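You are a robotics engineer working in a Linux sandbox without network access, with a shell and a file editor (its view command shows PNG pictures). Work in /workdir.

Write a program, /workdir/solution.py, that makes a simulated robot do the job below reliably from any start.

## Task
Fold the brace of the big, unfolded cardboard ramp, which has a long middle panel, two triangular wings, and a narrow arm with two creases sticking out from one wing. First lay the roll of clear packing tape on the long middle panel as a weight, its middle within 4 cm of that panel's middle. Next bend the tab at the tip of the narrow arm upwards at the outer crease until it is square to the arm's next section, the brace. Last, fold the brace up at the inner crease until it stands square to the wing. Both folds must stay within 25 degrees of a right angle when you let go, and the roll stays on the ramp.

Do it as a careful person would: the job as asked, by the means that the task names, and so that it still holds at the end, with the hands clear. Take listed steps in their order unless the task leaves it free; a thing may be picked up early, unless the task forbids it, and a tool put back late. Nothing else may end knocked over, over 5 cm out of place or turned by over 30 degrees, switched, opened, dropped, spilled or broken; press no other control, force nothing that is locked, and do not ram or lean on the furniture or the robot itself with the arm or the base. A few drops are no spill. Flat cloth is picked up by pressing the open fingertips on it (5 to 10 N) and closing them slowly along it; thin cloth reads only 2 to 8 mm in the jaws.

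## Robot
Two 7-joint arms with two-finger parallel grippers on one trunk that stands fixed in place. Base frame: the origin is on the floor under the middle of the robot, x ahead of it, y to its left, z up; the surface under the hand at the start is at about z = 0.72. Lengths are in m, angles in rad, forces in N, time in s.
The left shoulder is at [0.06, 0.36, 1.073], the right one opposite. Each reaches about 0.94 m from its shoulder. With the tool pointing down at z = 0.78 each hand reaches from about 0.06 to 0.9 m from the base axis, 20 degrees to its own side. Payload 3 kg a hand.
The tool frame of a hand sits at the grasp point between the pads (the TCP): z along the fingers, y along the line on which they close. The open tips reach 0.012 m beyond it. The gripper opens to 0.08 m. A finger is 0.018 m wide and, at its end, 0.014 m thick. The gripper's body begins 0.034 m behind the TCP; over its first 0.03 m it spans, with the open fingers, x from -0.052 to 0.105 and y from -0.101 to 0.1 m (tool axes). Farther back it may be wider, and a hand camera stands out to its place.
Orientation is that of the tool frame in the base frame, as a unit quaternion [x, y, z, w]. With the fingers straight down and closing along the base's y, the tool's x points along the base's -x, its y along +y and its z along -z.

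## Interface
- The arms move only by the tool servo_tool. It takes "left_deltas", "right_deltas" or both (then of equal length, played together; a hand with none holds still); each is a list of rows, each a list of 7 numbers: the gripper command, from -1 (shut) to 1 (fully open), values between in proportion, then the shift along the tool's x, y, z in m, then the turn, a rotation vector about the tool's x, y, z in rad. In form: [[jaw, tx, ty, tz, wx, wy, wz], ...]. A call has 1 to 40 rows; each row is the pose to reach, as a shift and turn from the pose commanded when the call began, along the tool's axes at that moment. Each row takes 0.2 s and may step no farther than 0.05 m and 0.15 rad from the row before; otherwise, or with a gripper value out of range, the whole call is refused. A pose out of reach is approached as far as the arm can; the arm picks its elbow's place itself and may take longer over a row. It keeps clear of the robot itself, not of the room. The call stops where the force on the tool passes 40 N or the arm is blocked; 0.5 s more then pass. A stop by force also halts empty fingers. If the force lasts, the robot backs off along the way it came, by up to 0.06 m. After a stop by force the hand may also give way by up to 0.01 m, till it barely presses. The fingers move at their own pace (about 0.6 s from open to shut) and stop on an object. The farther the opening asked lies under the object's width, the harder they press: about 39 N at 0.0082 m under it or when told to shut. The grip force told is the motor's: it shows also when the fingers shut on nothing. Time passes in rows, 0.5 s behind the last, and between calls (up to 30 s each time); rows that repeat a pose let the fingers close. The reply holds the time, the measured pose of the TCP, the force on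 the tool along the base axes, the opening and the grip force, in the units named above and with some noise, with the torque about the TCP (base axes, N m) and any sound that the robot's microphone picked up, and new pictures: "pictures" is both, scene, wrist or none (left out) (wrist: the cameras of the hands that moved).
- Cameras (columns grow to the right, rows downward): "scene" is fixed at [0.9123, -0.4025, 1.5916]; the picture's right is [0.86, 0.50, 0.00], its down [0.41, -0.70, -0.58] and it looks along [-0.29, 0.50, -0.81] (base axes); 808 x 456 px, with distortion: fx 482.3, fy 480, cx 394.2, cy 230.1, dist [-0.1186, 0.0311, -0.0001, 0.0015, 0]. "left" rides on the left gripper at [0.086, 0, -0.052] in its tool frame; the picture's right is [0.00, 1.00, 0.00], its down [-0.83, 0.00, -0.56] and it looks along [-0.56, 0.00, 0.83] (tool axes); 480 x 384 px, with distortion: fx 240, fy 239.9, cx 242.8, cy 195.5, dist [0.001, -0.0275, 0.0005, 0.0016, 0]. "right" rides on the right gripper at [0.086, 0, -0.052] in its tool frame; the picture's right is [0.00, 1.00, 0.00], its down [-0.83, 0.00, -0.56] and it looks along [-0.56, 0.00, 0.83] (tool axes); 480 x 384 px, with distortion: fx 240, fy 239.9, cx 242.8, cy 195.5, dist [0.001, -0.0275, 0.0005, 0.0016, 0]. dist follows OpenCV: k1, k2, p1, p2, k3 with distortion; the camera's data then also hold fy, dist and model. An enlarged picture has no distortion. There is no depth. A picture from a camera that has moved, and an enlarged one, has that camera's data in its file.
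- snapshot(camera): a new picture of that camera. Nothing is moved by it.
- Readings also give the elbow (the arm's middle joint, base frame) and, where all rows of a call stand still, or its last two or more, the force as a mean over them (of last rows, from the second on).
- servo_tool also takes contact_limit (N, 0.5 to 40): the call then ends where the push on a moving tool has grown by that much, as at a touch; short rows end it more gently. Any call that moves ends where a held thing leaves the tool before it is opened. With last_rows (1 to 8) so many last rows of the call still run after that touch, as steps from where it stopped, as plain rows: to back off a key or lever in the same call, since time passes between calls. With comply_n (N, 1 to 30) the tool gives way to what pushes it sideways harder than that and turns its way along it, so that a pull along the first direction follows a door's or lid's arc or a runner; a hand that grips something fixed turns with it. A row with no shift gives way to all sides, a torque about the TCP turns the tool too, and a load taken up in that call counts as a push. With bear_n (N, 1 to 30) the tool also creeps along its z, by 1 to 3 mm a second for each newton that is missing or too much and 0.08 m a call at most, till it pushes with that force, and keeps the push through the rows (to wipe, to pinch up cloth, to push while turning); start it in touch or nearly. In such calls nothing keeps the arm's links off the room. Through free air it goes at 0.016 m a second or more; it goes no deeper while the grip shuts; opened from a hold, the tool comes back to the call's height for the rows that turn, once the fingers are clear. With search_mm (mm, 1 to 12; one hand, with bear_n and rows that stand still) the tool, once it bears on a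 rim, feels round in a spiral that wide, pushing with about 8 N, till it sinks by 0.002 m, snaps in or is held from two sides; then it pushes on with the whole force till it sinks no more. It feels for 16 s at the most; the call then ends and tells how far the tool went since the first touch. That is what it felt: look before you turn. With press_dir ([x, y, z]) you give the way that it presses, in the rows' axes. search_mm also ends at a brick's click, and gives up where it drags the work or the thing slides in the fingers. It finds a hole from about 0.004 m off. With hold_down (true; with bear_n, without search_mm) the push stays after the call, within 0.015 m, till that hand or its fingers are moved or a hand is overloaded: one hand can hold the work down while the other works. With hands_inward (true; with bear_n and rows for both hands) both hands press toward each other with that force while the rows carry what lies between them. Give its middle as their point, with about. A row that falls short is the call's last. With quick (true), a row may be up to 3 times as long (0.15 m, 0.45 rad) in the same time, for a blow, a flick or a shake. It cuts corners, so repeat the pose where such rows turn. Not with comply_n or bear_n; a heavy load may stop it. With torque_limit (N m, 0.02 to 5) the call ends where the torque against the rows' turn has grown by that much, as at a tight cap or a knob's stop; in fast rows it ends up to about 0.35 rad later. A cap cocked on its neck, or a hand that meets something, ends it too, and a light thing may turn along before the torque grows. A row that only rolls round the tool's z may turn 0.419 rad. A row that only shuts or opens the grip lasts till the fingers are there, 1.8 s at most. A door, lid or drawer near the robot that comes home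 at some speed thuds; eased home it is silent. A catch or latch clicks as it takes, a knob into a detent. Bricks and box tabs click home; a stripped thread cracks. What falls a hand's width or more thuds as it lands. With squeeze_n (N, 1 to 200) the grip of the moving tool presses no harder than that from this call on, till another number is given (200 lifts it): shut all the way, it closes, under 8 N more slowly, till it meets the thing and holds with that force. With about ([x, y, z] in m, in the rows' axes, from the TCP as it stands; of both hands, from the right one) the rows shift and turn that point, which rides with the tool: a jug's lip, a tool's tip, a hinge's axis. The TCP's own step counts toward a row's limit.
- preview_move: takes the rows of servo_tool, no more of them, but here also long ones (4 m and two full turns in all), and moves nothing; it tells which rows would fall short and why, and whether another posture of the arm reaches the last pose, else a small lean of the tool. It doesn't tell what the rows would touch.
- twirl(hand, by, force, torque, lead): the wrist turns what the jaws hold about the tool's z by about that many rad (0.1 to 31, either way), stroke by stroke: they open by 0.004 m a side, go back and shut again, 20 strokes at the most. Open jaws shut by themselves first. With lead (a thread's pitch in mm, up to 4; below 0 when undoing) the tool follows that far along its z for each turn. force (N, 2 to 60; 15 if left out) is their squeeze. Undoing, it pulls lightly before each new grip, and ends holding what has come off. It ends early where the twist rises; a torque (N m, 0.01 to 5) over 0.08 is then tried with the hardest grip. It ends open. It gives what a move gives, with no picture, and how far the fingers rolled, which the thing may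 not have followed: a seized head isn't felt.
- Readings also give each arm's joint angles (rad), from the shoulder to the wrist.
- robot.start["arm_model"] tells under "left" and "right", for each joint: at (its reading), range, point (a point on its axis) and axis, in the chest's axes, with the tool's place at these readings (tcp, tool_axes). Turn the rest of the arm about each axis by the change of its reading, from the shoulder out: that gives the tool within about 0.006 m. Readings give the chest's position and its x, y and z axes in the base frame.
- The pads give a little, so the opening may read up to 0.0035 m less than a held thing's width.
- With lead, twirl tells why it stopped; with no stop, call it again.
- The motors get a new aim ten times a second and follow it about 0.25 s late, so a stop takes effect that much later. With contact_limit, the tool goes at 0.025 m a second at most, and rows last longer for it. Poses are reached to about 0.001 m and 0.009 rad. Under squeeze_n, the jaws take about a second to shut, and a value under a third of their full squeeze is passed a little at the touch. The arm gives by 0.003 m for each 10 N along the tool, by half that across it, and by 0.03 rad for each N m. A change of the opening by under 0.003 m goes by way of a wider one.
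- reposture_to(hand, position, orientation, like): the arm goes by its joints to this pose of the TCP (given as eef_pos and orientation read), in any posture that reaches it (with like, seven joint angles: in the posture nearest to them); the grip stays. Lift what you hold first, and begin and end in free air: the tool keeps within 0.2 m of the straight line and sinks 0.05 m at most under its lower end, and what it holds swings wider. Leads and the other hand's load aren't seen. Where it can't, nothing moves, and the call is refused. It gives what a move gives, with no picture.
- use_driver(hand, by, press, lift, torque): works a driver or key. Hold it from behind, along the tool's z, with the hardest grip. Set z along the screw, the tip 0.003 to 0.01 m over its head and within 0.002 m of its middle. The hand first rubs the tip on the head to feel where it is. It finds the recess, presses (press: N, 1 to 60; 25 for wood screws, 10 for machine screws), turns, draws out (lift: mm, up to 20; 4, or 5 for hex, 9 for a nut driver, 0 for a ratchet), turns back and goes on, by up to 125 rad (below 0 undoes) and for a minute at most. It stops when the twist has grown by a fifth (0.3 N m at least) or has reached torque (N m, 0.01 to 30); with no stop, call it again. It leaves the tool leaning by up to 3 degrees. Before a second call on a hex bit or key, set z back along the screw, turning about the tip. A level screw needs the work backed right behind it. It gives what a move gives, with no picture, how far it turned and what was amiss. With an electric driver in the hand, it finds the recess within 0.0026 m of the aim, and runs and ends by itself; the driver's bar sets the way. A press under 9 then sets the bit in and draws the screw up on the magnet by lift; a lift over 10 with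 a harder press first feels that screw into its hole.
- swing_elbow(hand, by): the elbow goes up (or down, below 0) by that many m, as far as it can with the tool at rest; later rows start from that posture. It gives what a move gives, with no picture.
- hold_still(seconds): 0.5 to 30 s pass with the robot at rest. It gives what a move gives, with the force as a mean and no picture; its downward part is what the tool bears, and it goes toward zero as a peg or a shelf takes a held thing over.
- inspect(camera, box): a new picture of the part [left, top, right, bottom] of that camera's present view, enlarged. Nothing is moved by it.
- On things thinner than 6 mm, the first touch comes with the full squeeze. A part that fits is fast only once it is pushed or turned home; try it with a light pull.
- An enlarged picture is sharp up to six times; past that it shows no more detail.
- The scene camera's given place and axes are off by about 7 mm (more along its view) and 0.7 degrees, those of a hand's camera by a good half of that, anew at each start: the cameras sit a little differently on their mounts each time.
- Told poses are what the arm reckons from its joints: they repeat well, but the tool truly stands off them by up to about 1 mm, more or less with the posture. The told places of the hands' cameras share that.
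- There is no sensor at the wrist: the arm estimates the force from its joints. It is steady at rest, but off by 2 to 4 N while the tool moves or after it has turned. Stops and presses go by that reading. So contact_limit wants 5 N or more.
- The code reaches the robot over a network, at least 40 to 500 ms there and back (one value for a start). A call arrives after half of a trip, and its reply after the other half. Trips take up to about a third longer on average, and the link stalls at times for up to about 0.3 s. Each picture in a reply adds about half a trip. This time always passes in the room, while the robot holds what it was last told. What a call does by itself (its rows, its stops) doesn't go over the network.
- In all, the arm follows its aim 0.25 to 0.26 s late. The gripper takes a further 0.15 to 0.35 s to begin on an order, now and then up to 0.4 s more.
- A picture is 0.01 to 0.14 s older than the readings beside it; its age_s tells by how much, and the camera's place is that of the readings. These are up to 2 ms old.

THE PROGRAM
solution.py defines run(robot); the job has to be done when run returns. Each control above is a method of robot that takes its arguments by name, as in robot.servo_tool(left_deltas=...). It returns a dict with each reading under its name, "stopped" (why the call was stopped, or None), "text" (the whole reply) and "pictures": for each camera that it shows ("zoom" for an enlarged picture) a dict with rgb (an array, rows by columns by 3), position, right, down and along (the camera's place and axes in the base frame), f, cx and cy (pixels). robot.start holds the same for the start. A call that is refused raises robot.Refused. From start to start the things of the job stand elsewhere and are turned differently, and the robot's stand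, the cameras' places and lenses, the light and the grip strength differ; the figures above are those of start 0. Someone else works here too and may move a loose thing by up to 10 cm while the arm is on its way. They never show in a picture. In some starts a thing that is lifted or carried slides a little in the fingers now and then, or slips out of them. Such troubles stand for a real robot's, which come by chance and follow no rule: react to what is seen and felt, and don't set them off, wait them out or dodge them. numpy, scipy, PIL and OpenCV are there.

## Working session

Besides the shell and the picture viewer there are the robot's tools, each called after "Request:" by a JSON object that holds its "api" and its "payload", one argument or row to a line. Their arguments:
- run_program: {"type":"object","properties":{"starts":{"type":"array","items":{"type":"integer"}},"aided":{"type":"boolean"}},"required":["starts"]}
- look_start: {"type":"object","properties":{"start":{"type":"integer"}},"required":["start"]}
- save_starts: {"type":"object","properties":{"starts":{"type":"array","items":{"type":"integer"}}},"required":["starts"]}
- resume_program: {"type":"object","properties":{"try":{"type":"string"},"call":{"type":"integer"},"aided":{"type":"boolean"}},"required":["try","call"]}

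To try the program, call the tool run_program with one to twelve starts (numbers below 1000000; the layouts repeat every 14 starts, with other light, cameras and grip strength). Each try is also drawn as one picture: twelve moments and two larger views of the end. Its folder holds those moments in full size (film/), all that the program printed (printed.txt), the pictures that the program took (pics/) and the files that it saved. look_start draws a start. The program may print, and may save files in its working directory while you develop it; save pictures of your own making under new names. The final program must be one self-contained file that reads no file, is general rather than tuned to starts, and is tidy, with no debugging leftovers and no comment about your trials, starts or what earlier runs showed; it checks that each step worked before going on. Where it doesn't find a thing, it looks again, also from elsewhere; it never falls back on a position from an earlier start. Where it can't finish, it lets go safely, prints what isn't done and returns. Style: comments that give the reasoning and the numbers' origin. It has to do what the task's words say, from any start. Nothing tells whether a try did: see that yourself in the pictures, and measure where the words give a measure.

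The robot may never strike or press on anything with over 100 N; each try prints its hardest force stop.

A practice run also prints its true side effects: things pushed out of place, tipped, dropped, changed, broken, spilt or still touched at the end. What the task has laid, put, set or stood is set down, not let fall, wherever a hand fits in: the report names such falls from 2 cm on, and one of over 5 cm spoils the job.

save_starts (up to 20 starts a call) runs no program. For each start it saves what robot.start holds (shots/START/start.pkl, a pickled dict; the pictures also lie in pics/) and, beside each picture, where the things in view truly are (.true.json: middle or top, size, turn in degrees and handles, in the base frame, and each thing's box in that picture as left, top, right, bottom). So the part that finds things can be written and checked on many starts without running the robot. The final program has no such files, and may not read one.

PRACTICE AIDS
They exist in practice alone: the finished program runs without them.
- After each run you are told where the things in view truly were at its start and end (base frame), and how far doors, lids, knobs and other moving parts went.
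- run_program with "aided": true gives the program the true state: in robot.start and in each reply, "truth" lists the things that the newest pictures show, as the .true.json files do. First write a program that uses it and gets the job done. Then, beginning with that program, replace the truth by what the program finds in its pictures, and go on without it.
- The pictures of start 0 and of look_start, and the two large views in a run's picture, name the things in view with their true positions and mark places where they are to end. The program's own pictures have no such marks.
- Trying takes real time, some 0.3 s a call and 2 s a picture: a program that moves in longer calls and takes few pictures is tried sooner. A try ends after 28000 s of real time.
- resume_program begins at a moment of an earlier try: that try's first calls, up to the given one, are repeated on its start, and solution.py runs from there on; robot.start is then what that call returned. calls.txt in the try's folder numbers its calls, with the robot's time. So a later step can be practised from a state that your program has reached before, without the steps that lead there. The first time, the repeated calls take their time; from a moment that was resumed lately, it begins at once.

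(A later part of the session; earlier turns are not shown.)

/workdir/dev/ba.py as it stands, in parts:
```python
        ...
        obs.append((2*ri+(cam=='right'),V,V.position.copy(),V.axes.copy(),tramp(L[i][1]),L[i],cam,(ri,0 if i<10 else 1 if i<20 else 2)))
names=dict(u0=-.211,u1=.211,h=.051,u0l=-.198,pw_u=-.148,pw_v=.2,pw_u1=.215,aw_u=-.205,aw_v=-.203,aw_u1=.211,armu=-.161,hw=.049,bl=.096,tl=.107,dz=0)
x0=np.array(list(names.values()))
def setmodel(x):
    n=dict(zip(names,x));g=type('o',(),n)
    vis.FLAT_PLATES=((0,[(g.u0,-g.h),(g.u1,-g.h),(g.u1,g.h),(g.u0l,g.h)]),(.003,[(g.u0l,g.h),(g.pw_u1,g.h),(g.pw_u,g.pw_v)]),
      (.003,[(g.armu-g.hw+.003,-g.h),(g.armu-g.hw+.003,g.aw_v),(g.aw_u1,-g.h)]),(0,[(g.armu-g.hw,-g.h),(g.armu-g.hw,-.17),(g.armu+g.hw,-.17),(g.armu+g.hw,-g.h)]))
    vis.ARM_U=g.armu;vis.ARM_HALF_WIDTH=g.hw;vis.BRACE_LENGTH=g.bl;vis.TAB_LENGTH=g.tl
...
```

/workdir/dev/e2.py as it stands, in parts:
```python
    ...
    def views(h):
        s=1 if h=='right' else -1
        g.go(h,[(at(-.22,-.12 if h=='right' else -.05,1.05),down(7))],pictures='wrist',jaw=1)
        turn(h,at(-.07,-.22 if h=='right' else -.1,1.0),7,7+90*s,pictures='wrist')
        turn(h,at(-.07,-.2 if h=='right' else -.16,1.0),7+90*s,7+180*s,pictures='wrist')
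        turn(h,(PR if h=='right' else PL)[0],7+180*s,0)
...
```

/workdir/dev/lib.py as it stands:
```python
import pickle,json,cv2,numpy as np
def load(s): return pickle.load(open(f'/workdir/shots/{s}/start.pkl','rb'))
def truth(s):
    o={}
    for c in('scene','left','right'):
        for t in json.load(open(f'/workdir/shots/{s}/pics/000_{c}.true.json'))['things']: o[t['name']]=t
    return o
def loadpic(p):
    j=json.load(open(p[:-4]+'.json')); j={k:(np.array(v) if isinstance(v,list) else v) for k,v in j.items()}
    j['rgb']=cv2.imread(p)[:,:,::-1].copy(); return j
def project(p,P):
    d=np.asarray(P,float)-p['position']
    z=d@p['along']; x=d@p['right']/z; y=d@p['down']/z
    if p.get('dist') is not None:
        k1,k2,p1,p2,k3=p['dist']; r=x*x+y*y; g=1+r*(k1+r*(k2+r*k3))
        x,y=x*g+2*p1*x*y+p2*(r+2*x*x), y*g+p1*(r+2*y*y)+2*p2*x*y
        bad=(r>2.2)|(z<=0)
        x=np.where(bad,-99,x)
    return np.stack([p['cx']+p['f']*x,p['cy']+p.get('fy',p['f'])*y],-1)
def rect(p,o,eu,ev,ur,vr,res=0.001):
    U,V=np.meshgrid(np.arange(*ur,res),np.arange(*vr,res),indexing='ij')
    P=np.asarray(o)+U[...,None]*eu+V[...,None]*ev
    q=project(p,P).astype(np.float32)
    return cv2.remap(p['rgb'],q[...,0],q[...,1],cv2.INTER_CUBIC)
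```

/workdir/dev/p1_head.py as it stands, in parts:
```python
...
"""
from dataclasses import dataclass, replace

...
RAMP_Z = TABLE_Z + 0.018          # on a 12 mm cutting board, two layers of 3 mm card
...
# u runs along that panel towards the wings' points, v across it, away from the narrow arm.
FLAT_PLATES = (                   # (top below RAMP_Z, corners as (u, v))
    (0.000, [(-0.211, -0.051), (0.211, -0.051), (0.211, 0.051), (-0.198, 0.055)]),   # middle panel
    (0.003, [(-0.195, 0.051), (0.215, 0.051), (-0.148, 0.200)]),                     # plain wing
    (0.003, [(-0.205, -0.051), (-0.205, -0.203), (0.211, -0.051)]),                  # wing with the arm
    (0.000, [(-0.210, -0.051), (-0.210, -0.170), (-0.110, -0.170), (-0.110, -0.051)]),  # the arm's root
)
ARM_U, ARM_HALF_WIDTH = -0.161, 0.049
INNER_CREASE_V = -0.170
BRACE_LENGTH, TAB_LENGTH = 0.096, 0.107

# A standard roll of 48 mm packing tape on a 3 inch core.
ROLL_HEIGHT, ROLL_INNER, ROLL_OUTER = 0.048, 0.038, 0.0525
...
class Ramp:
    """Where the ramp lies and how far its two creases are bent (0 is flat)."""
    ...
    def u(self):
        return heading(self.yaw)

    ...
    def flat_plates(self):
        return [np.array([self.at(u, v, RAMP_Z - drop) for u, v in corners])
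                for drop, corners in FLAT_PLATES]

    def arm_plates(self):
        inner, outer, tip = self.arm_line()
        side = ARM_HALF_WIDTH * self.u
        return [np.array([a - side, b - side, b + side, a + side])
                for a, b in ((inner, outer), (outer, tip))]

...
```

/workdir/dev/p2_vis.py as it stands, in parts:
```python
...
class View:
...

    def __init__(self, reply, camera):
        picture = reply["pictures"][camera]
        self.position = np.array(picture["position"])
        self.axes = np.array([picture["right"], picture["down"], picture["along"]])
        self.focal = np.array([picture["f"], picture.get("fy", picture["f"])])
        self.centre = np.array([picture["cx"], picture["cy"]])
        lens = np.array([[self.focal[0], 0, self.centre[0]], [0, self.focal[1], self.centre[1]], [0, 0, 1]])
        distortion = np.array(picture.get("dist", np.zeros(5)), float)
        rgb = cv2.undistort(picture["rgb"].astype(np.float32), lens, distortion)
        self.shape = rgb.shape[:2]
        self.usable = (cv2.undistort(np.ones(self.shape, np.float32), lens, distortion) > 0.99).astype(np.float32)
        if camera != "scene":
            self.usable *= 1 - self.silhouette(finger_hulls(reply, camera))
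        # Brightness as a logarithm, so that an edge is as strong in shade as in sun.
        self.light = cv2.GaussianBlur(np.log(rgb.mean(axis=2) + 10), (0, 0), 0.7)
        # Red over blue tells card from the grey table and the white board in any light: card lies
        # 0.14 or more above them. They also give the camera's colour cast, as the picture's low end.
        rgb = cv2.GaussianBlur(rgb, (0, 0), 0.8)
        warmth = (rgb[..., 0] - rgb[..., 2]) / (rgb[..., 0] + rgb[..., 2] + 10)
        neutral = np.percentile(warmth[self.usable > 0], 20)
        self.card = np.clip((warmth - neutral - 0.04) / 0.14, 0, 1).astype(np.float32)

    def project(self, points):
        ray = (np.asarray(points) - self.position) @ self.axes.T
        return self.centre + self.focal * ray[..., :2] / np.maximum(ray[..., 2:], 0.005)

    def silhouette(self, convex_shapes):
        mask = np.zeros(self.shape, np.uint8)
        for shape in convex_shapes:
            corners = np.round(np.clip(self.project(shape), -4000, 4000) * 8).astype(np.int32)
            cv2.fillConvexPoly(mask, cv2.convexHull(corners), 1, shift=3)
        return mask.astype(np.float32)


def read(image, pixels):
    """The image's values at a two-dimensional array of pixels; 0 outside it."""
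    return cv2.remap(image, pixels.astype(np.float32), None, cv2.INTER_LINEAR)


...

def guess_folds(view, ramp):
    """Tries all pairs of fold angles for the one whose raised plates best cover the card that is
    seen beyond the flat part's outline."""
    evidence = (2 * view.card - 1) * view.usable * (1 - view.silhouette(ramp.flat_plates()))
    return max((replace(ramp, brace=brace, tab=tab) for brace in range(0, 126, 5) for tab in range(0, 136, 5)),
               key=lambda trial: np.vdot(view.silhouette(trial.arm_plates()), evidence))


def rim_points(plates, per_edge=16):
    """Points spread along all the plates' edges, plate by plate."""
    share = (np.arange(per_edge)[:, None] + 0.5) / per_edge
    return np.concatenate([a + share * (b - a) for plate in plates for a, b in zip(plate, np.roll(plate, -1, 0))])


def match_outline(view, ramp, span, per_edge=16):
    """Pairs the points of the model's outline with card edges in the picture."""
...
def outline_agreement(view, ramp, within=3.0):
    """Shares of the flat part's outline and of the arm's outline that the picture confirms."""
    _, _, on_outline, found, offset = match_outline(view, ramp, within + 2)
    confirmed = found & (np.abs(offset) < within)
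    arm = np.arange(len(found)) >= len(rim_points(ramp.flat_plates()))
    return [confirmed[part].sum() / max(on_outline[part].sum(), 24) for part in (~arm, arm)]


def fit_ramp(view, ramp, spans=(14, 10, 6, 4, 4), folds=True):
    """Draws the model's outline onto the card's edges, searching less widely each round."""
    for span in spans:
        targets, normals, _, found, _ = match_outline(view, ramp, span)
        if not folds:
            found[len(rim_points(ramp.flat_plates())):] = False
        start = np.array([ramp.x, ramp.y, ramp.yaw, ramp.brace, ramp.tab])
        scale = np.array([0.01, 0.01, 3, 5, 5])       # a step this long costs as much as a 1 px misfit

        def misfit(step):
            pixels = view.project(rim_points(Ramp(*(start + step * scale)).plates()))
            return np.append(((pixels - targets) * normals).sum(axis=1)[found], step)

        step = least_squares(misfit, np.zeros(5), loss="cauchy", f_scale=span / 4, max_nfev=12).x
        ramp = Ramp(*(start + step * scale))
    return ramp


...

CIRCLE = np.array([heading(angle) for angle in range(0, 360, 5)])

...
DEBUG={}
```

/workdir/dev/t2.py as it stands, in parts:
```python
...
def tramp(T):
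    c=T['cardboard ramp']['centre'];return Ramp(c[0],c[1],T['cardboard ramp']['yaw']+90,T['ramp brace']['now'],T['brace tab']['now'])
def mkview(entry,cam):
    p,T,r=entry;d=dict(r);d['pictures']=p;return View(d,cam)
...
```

View /workdir/dev/o.png

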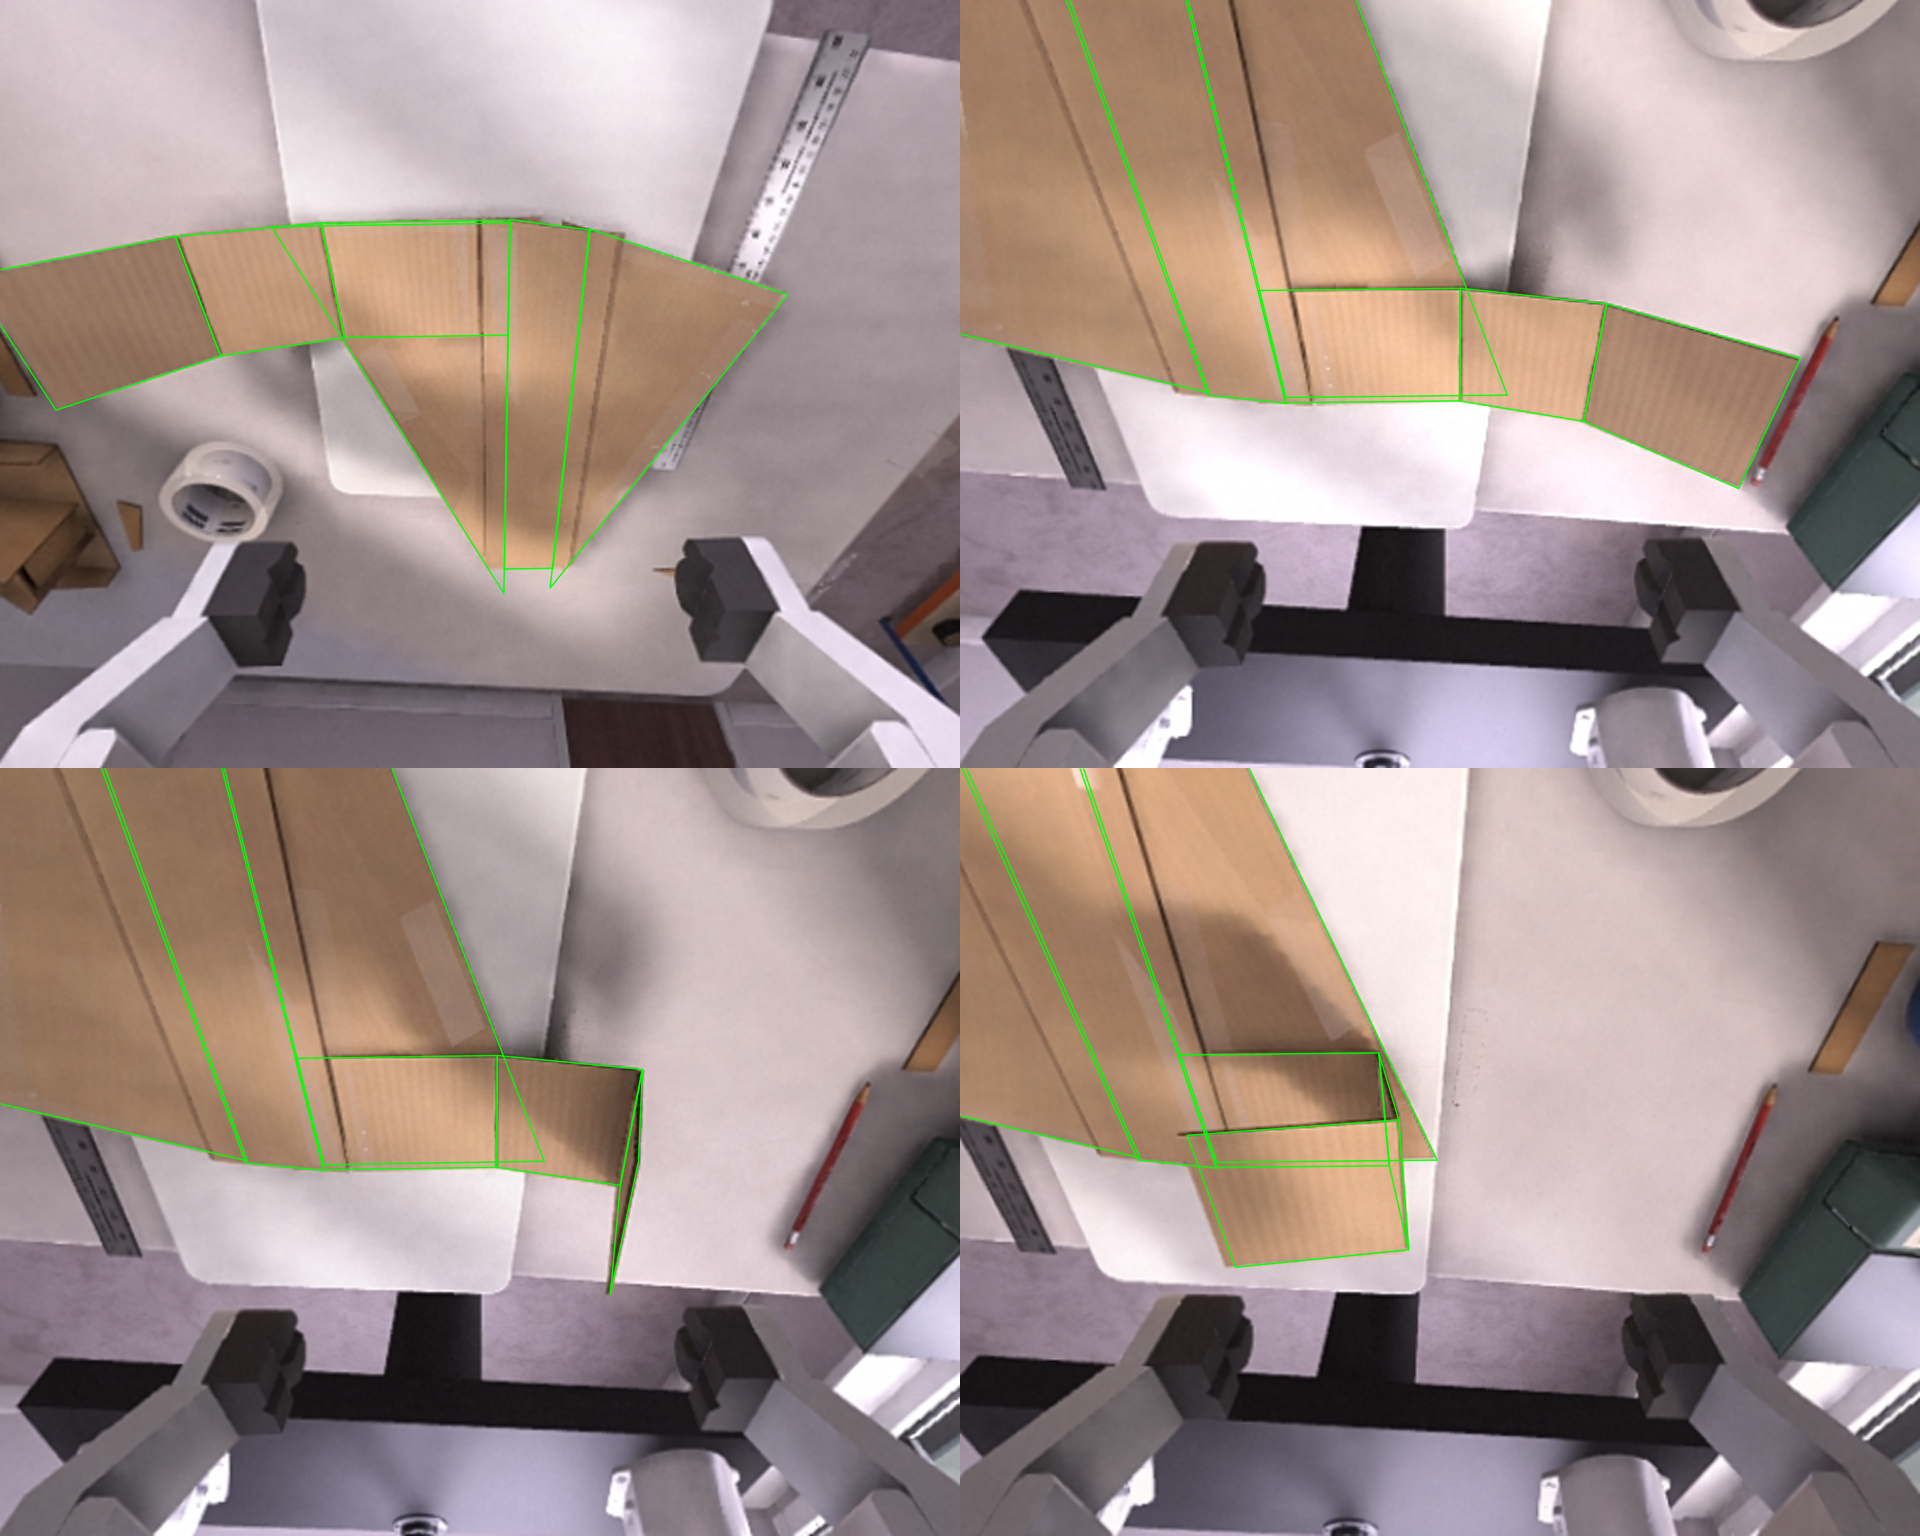

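```bash
cd /workdir/dev; python3 - <<'E'
s=open('ba.py').read()
s=s.replace("names=dict(u0=-.211,u1=.211,h=.051,u0l=-.198,pw_u=-.148,pw_v=.2,pw_u1=.215,aw_u=-.205,aw_v=-.203,aw_u1=.211,armu=-.161,hw=.049,bl=.096,tl=.107,dz=0)",
"names=dict(u0=-.211,u1=.211,u0l=-.205,pw0=-.195,pw_u=-.146,pw_v=.2,pw_u1=.215,aw_v=-.208,aw_u1=.215,armu=-.161,hw=.048,bl=.097,tl=.107)")
s=s.replace("g=type('o',(),n)","g=type('o',(),n);g.h=.051")
s=s.replace("(.003,[(g.u0l,g.h),","(.003,[(g.pw0,g.h),")
open('ba.py','w').write(s)
E
python3 ba.py; python3 -c "
import cv2
im=cv2.imread('o.png');cv2.imwrite('o.png',im[:768])"
```

```text
12 0.4862675926915179 4607
8 0.46637670900468364 4578
5 0.4313608985243512 4583
4 0.40282558743277946 4585
3 0.3419419898779111 4593
{'u0': np.float64(-0.2116), 'u1': np.float64(0.2128), 'u0l': np.float64(-0.1982), 'pw0': np.float64(-0.1932), 'pw_u': np.float64(-0.1462), 'pw_v': np.float64(0.1987), 'pw_u1': np.float64(0.2109), 'aw_v': np.float64(-0.2085), 'aw_u1': np.float64(0.2138), 'armu': np.float64(-0.1612), 'hw': np.float64(0.0478), 'bl': np.float64(0.0969), 'tl': np.float64(0.1074)}
[[-0.0024 -0.0012  0.0009  0.0112 -0.0057 -0.0112]
 [ 0.0019  0.0042 -0.0017 -0.0003 -0.0027 -0.0013]
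 [ 0.0018  0.0002 -0.0019  0.0053 -0.0031 -0.0009]
 [ 0.0052 -0.0023  0.0075  0.0015 -0.0085  0.0053]]
[[-0.0001  0.0002  0.1697]
 [ 0.0002  0.0004  0.1235]
 [-0.0004 -0.0009  0.5195]
 [-0.0001  0.0007  0.0632]
 [ 0.0007  0.0001 -0.0002]
 [ 0.0001  0.0004  0.187 ]]
```

View /workdir/dev/o.png

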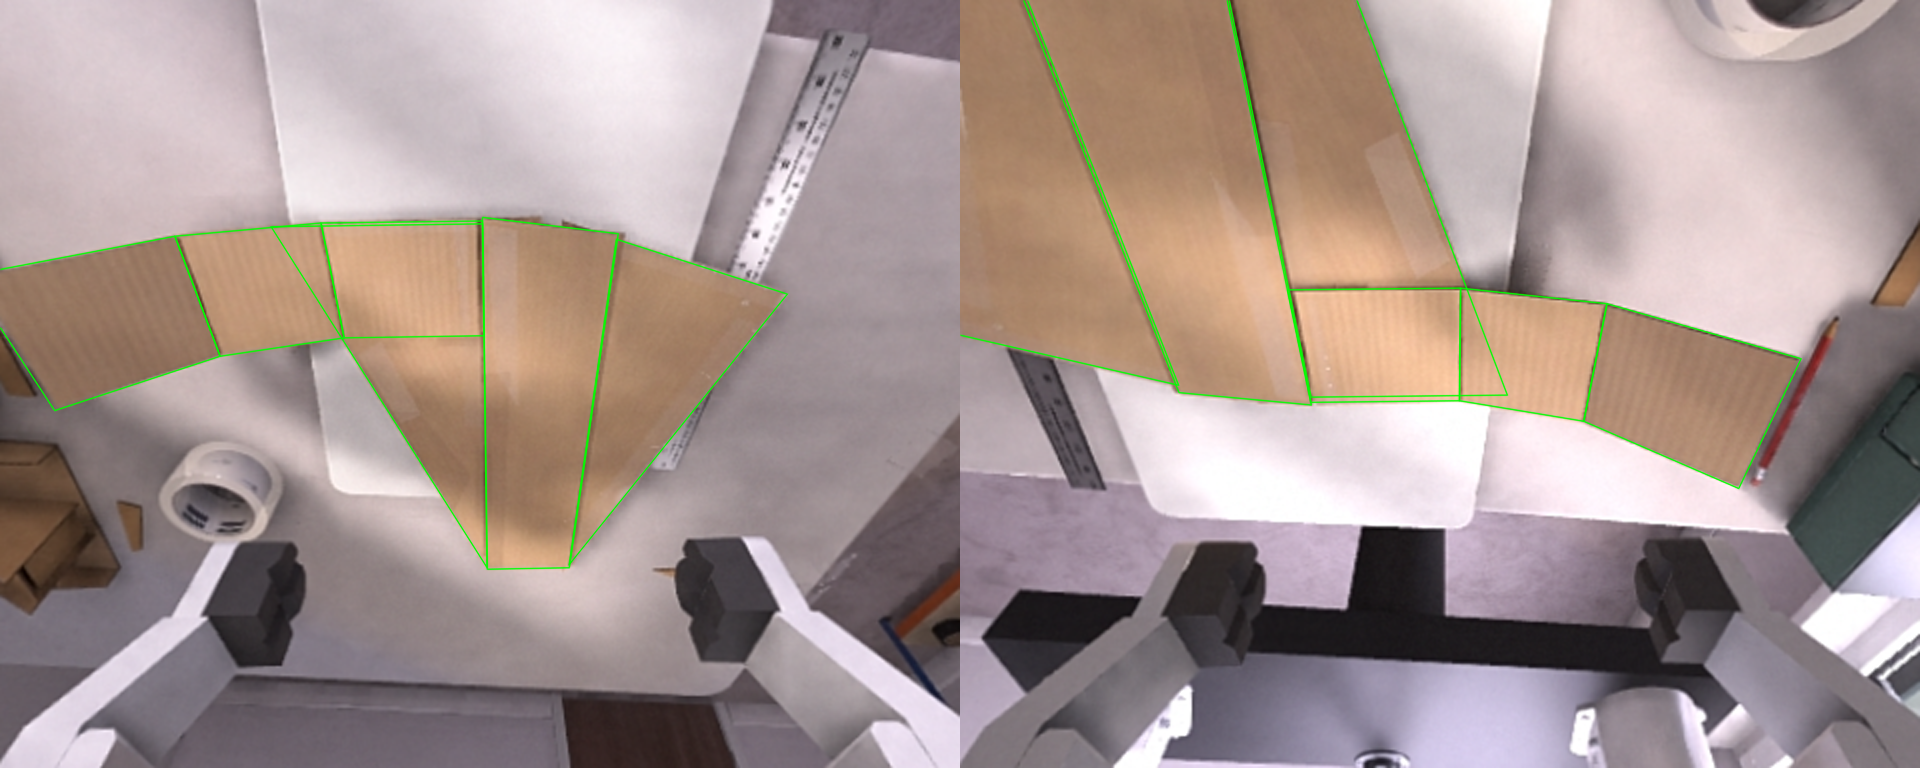

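```bash
cd /workdir/dev; python3 - <<'E'
s=open('p1_head.py').read()
a=s.index('FLAT_PLATES = (');b=s.index('# A standard roll')
s=s[:a]+'''FLAT_PLATES = (                   # (top below RAMP_Z, corners as (u, v))
    (0.000, [(-0.212, -0.051), (0.213, -0.051), (0.213, 0.051), (-0.198, 0.051)]),      # middle panel
    (0.003, [(-0.193, 0.051), (0.211, 0.051), (-0.146, 0.199)]),                        # plain wing
    (0.003, [(-0.206, -0.051), (-0.206, -0.208), (0.214, -0.051)]),                     # wing with the arm
    (0.000, [(-0.209, -0.051), (-0.209, -0.170), (-0.113, -0.170), (-0.113, -0.051)]),  # the arm's root
)
ARM_U, ARM_HALF_WIDTH = -0.161, 0.048
INNER_CREASE_V = -0.170
BRACE_LENGTH, TAB_LENGTH = 0.097, 0.107

'''+s[b:]
open('p1_head.py','w').write(s)
s=open('p2_vis.py').read()
s=s.replace('''    def __init__(self, reply, camera):
        picture = reply["pictures"][camera]
        self.position = np.array(picture["position"])
        self.axes = np.array([picture["right"], picture["down"], picture["along"]])
''','''    def __init__(self, reply, camera, mount=np.zeros(6)):
        picture = reply["pictures"][camera]
        self.told_position = np.array(picture["position"])
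        self.told_axes = np.array([picture["right"], picture["down"], picture["along"]])
        self.remount(mount)
''')
s=s.replace('''    def project(self, points):''','''    def remount(self, mount):
        """Corrects the camera's told place by a shift and a rotation vector in its own axes."""
        self.mount = mount
        self.position = self.told_position + mount[:3] @ self.told_axes
        self.axes = Rotation.from_rotvec(mount[3:]).as_matrix() @ self.told_axes

    def project(self, points):''')
a=s.index('def guess_folds');b=s.index('def rim_points')
s=s[:a]+'''def guess_folds(views, ramp):
    """Tries all pairs of fold angles for the one whose raised plates best cover the card that is
    seen beyond the flat part's outline."""
    evidence = [(2 * view.card - 1) * view.usable * (1 - view.silhouette(ramp.flat_plates())) for view in views]

    def covered(trial):
        plates = trial.arm_plates()
        return sum(np.vdot(view.silhouette(plates), card) for view, card in zip(views, evidence))

    return max((replace(ramp, brace=brace, tab=tab) for brace in range(0, 126, 5) for tab in range(0, 136, 5)),
               key=covered)


'''+s[b:]
a=s.index('def fit_ramp');b=s.index('CIRCLE =')
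s=s[:a]+'''def fit_ramp(views, ramp, spans, whole):
    """Draws the model's outline onto the card's edges, searching less widely each round. The fit is
    of the flat part alone, or of the whole: both folds too, and the mount of the one camera that
    took the pictures, whose error shows as a disagreement between pictures from opposite sides."""
    # A step this long costs as much as a 1 px misfit; the mount's are about its stated errors.
    scale = np.array([0.01, 0.01, 3, 5, 5] + [0.003] * 3 + [0.005] * 3) * (np.arange(11) < (11 if whole else 3))
    used = len(rim_points(ramp.plates() if whole else ramp.flat_plates()))
    state = np.append(astuple(ramp), views[0].mount)

    def adopt(state):
        for view in views:
            view.remount(state[5:])
        return Ramp(*state[:5])

    def misfit(step):
        points = rim_points(adopt(state + step * scale).plates())
        return np.concatenate([((view.project(points) - targets) * normals).sum(axis=1)[:used][found[:used]]
                               for view, (targets, normals, _, found, _) in zip(views, matches)] + [step])

    for span in spans:
        matches = [match_outline(view, ramp, span) for view in views]
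        state = state + scale * least_squares(misfit, np.zeros(11), loss="cauchy", f_scale=span / 4, max_nfev=12).x
        ramp = adopt(state)
    return ramp


def measure_ramp(views, guess):
    """The ramp's place and both folds, or None if they do not fit every picture."""
    flat = fit_ramp(views, guess, spans=(24, 14, 8), whole=False)
    ramp = fit_ramp(views, guess_folds(views, flat), spans=(10, 8, 6, 4, 3), whole=True)
    DEBUG['agree']=[outline_agreement(view, ramp) for view in views]
    return ramp if all(min(outline_agreement(view, ramp)) > 0.6 for view in views) else None


'''+s[b:]
open('p2_vis.py','w').write(s)
s=open('p1_head.py').read().replace('from dataclasses import dataclass, replace','from dataclasses import astuple, dataclass, replace');open('p1_head.py','w').write(s)
E
cat p1_head.py p2_vis.py > vis.py
cat > t3.py <<'E'
from vis import *
from t2 import *
for run in('005_start4','005_start5'):
    L=pickle.load(open(f'../runs/{run}/log.pkl','rb'))
    for i0 in [1,4,14,29,32]:
      for sel in((0,2),(0,1,2)):
        cam=list(L[i0][0])[0];V=[mkview(L[i0+k],cam) for k in sel];t=tramp(L[i0][1]);t0=time.time()
        m=measure_ramp(V,Ramp(t.x+.015,t.y-.012,t.yaw+2))
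        print(run,i0,cam,len(sel),np.round(np.min(DEBUG['agree'],0),2),None if m is None else np.array([(m.x-t.x)*1e3,(m.y-t.y)*1e3,m.yaw-t.yaw,m.brace-t.brace,m.tab-t.tab]).round(1),(V[0].mount*1e3).round(1),'%.1f'%(time.time()-t0))
E
python3 t3.py
python3 - <<'E'
import sys;sys.path.insert(0,'.')
from lib import *
np.set_printoptions(precision=3,suppress=True,linewidth=200)
for s in range(14):
    T=truth(s);d=load(s);c=np.array(T['cardboard ramp']['centre']);r=np.array(T['packing tape roll']['centre'])
    a=np.radians(7);u=np.array([np.cos(a),np.sin(a),0]);v=np.array([-u[1],u[0],0]);R=np.array([.06,-.36]);Lf=np.array([.06,.36])
    print(s,c[:2],r[:2],'uv %.3f %.3f'%((r-c)@u,(r-c)@v),'yaw',T['packing tape roll']['yaw'],'R %.2f %.2f L %.2f %.2f'%tuple(np.linalg.norm(p[:2]-q) for q in(R,Lf) for p in(r,c)),np.array(d['chest position']))
print(d['arm_model']['right'])
E
```

```text
005_start4 1 left 2 [1. 1.] [-1.9 -0.2  0.6  0.   0. ] [-2.5  0.5 -1.6  6.5 -6.3 -5.6] 0.4
005_start4 1 left 3 [0.98 0.97] [-0.5 -2.4 -0.1  0.1  0.6] [  0.4   2.1  -1.7   4.1   2.7 -15.6] 0.4
005_start4 4 right 2 [0.99 1.  ] [-0.5  0.8  0.2  0.4  0.1] [ 0.5  5.  -1.5 -1.1 -4.5 -2.4] 0.4
005_start4 4 right 3 [0.99 0.99] [ 2.2 -0.6 -0.6  0.7 -0.6] [  2.2   5.6  -1.   -1.    1.7 -14.3] 0.5
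005_start4 14 left 2 [1.   0.98] [ 0.3  2.   0.1  2.5 -2.6] [ -6.2  -0.6   1.2  10.9 -15.1 -12.4] 0.4
005_start4 14 left 3 [1. 1.] [ 0.2  0.  -0.   1.7 -1.9] [ -1.5  -0.5  -0.4  10.4  -2.3 -12.8] 0.5
005_start4 29 right 2 [1. 1.] [ 1.8  0.2  0.4 -0.6 -2.1] [-0.5  2.6  3.5  4.2 -8.6 -4.5] 0.4
005_start4 29 right 3 [0.97 0.97] [ 1.9 -1.5  0.1 -0.2 -3.4] [ 4.6  4.1 -0.9  0.7  5.9 -8.3] 0.5
005_start4 32 left 2 [0.97 1.  ] [-0.   0.4  0.5 -0.   0.7] [ -5.6  -2.6   3.8  15.7 -14.8 -11.3] 0.4
005_start4 32 left 3 [0.97 0.92] [-1.1  0.1  0.7 -0.   1.5] [ -4.2  -2.5   2.2  13.9 -11.   -7.4] 0.5
005_start5 1 left 2 [1. 1.] [-0.6  0.5  0.2  0.5 -0.7] [ 2.7  0.6 -2.8  5.2 -1.5  0.1] 0.4
005_start5 1 left 3 [0.99 0.98] [-1.4  0.1  0.5  0.6  0.6] [ 3.   2.  -3.8  1.1 -1.6  4.4] 0.4
005_start5 4 right 2 [1. 1.] [-0.1 -0.6 -0.1  0.1  0.5] [ 7.5 -1.9  6.3  2.1 -2.5  1.5] 0.4
005_start5 4 right 3 [1. 1.] [-0.6  0.4 -0.   0.5 -0.3] [  4.2  -0.8   6.5  -0.8 -10.7   2.8] 0.4
005_start5 14 left 2 [1.   0.98] [ 1.5  0.5 -0.2  2.4 -2.7] [ 0.1  0.3 -1.5  6.7 -7.5 -4.9] 0.3
005_start5 14 left 3 [1. 1.] [ 1.4 -1.  -0.4  1.6 -2.3] [ 3.9  2.1 -3.3  2.8  2.7 -6.3] 0.4
005_start5 29 right 2 [0.97 1.  ] [ 1.6  1.1 -0.2 -0.8 -1.5] [ 4.4 -2.1 10.3  2.1 -9.1 -0.4] 0.4
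005_start5 29 right 3 [1. 1.] [ 0.2  1.4  0.1 -0.6 -2.4] [ 5.4 -1.6  8.1  0.3 -7.6  4.3] 0.5
005_start5 32 left 2 [1. 1.] [ 2.2  0.6 -0.1 -0.1  0.4] [ 0.2 -1.8  2.1 11.6 -7.2 -4.5] 0.4
005_start5 32 left 3 [1. 1.] [ 1.   1.3  0.2 -0.1  1.1] [ -0.5  -1.3   1.2   9.1 -10.1   1.1] 0.4
0 [0.755 0.212] [ 0.817 -0.09 ] uv 0.025 -0.307 yaw -96.0 R 0.80 0.90 L 0.88 0.71 [-0.     0.     1.073]
1 [0.655 0.262] [ 0.68 -0.05] uv -0.013 -0.313 yaw -98.0 R 0.69 0.86 L 0.74 0.60 [-0.     0.     1.073]
2 [0.705 0.212] [ 0.785 -0.129] uv 0.038 -0.348 yaw 174.0 R 0.76 0.86 L 0.87 0.66 [0.    0.    1.073]
3 [0.705 0.212] [ 0.81  -0.119] uv 0.064 -0.341 yaw -30.0 R 0.79 0.86 L 0.89 0.66 [-0.     0.     1.073]
4 [0.755 0.162] [ 0.862 -0.153] uv 0.068 -0.326 yaw -87.0 R 0.83 0.87 L 0.95 0.72 [0.    0.    1.073]
5 [0.655 0.162] [ 0.709 -0.148] uv 0.016 -0.314 yaw -16.0 R 0.68 0.79 L 0.82 0.63 [ 0.    -0.     1.073]
6 [0.705 0.212] [ 0.846 -0.117] uv 0.100 -0.344 yaw -47.0 R 0.82 0.86 L 0.92 0.66 [-0.    -0.     1.073]
7 [0.705 0.162] [ 0.766 -0.173] uv 0.020 -0.340 yaw -55.0 R 0.73 0.83 L 0.88 0.67 [-0.     0.     1.073]
8 [0.755 0.162] [ 0.896 -0.202] uv 0.096 -0.378 yaw 6.0 R 0.85 0.87 L 1.01 0.72 [ 0.    -0.     1.073]
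9 [0.655 0.212] [ 0.719 -0.185] uv 0.015 -0.402 yaw 78.0 R 0.68 0.83 L 0.86 0.61 [-0.     0.     1.073]
10 [0.655 0.162] [ 0.75  -0.154] uv 0.056 -0.325 yaw 103.0 R 0.72 0.79 L 0.86 0.63 [0.    0.    1.073]
11 [0.705 0.212] [ 0.823 -0.133] uv 0.075 -0.357 yaw 2.0 R 0.80 0.86 L 0.91 0.66 [ 0.    -0.     1.073]
12 [0.755 0.212] [ 0.845 -0.174] uv 0.042 -0.394 yaw 76.0 R 0.81 0.90 L 0.95 0.71 [-0.     0.     1.073]
13 [0.655 0.162] [ 0.726 -0.234] uv 0.022 -0.402 yaw 114.0 R 0.68 0.79 L 0.89 0.63 [-0.    -0.     1.073]
{'at': [0.06178, -0.57526, 0.08378, 2.69234, 0.05323, 1.02364, 0.10455], 'range': [[-2.86234, 2.86234], [-1.72788, 1.72788], [-2.86234, 2.86234], [0.10472, 3.03687], [-2.86234, 2.86234], [-0.57596, 3.12414], [-3.64774, 2.07694]], 'point': [[0.06, -0.36, 0.0], [0.06, -0.36, 0.0], [-0.1116, -0.3706, 0.2651], [-0.0432, -0.3595, 0.3099], [0.3252, -0.3165, 0.1804], [0.3252, -0.3165, 0.1804], [0.4127, -0.3073, 0.0734]], 'axis': [[0.0, 0.0, 1.0], [-0.0617, 0.9981, 0.0], [-0.543, -0.0336, 0.8391], [-0.1316, 0.9903, -0.0455], [0.8493, 0.0889, -0.5203], [-0.1042, 0.9946, -0.0001], [-0.0001, -0.0001, -1.0]], 'slides': [False, False, False, False, False, False, False], 'tcp': [0.4127, -0.3073, -0.0266], 'tool_axes': [[-1.0, 0.0002, 0.0001], [0.0002, 1.0, -0.0001], [-0.0001, -0.0001, -1.0]]}
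```

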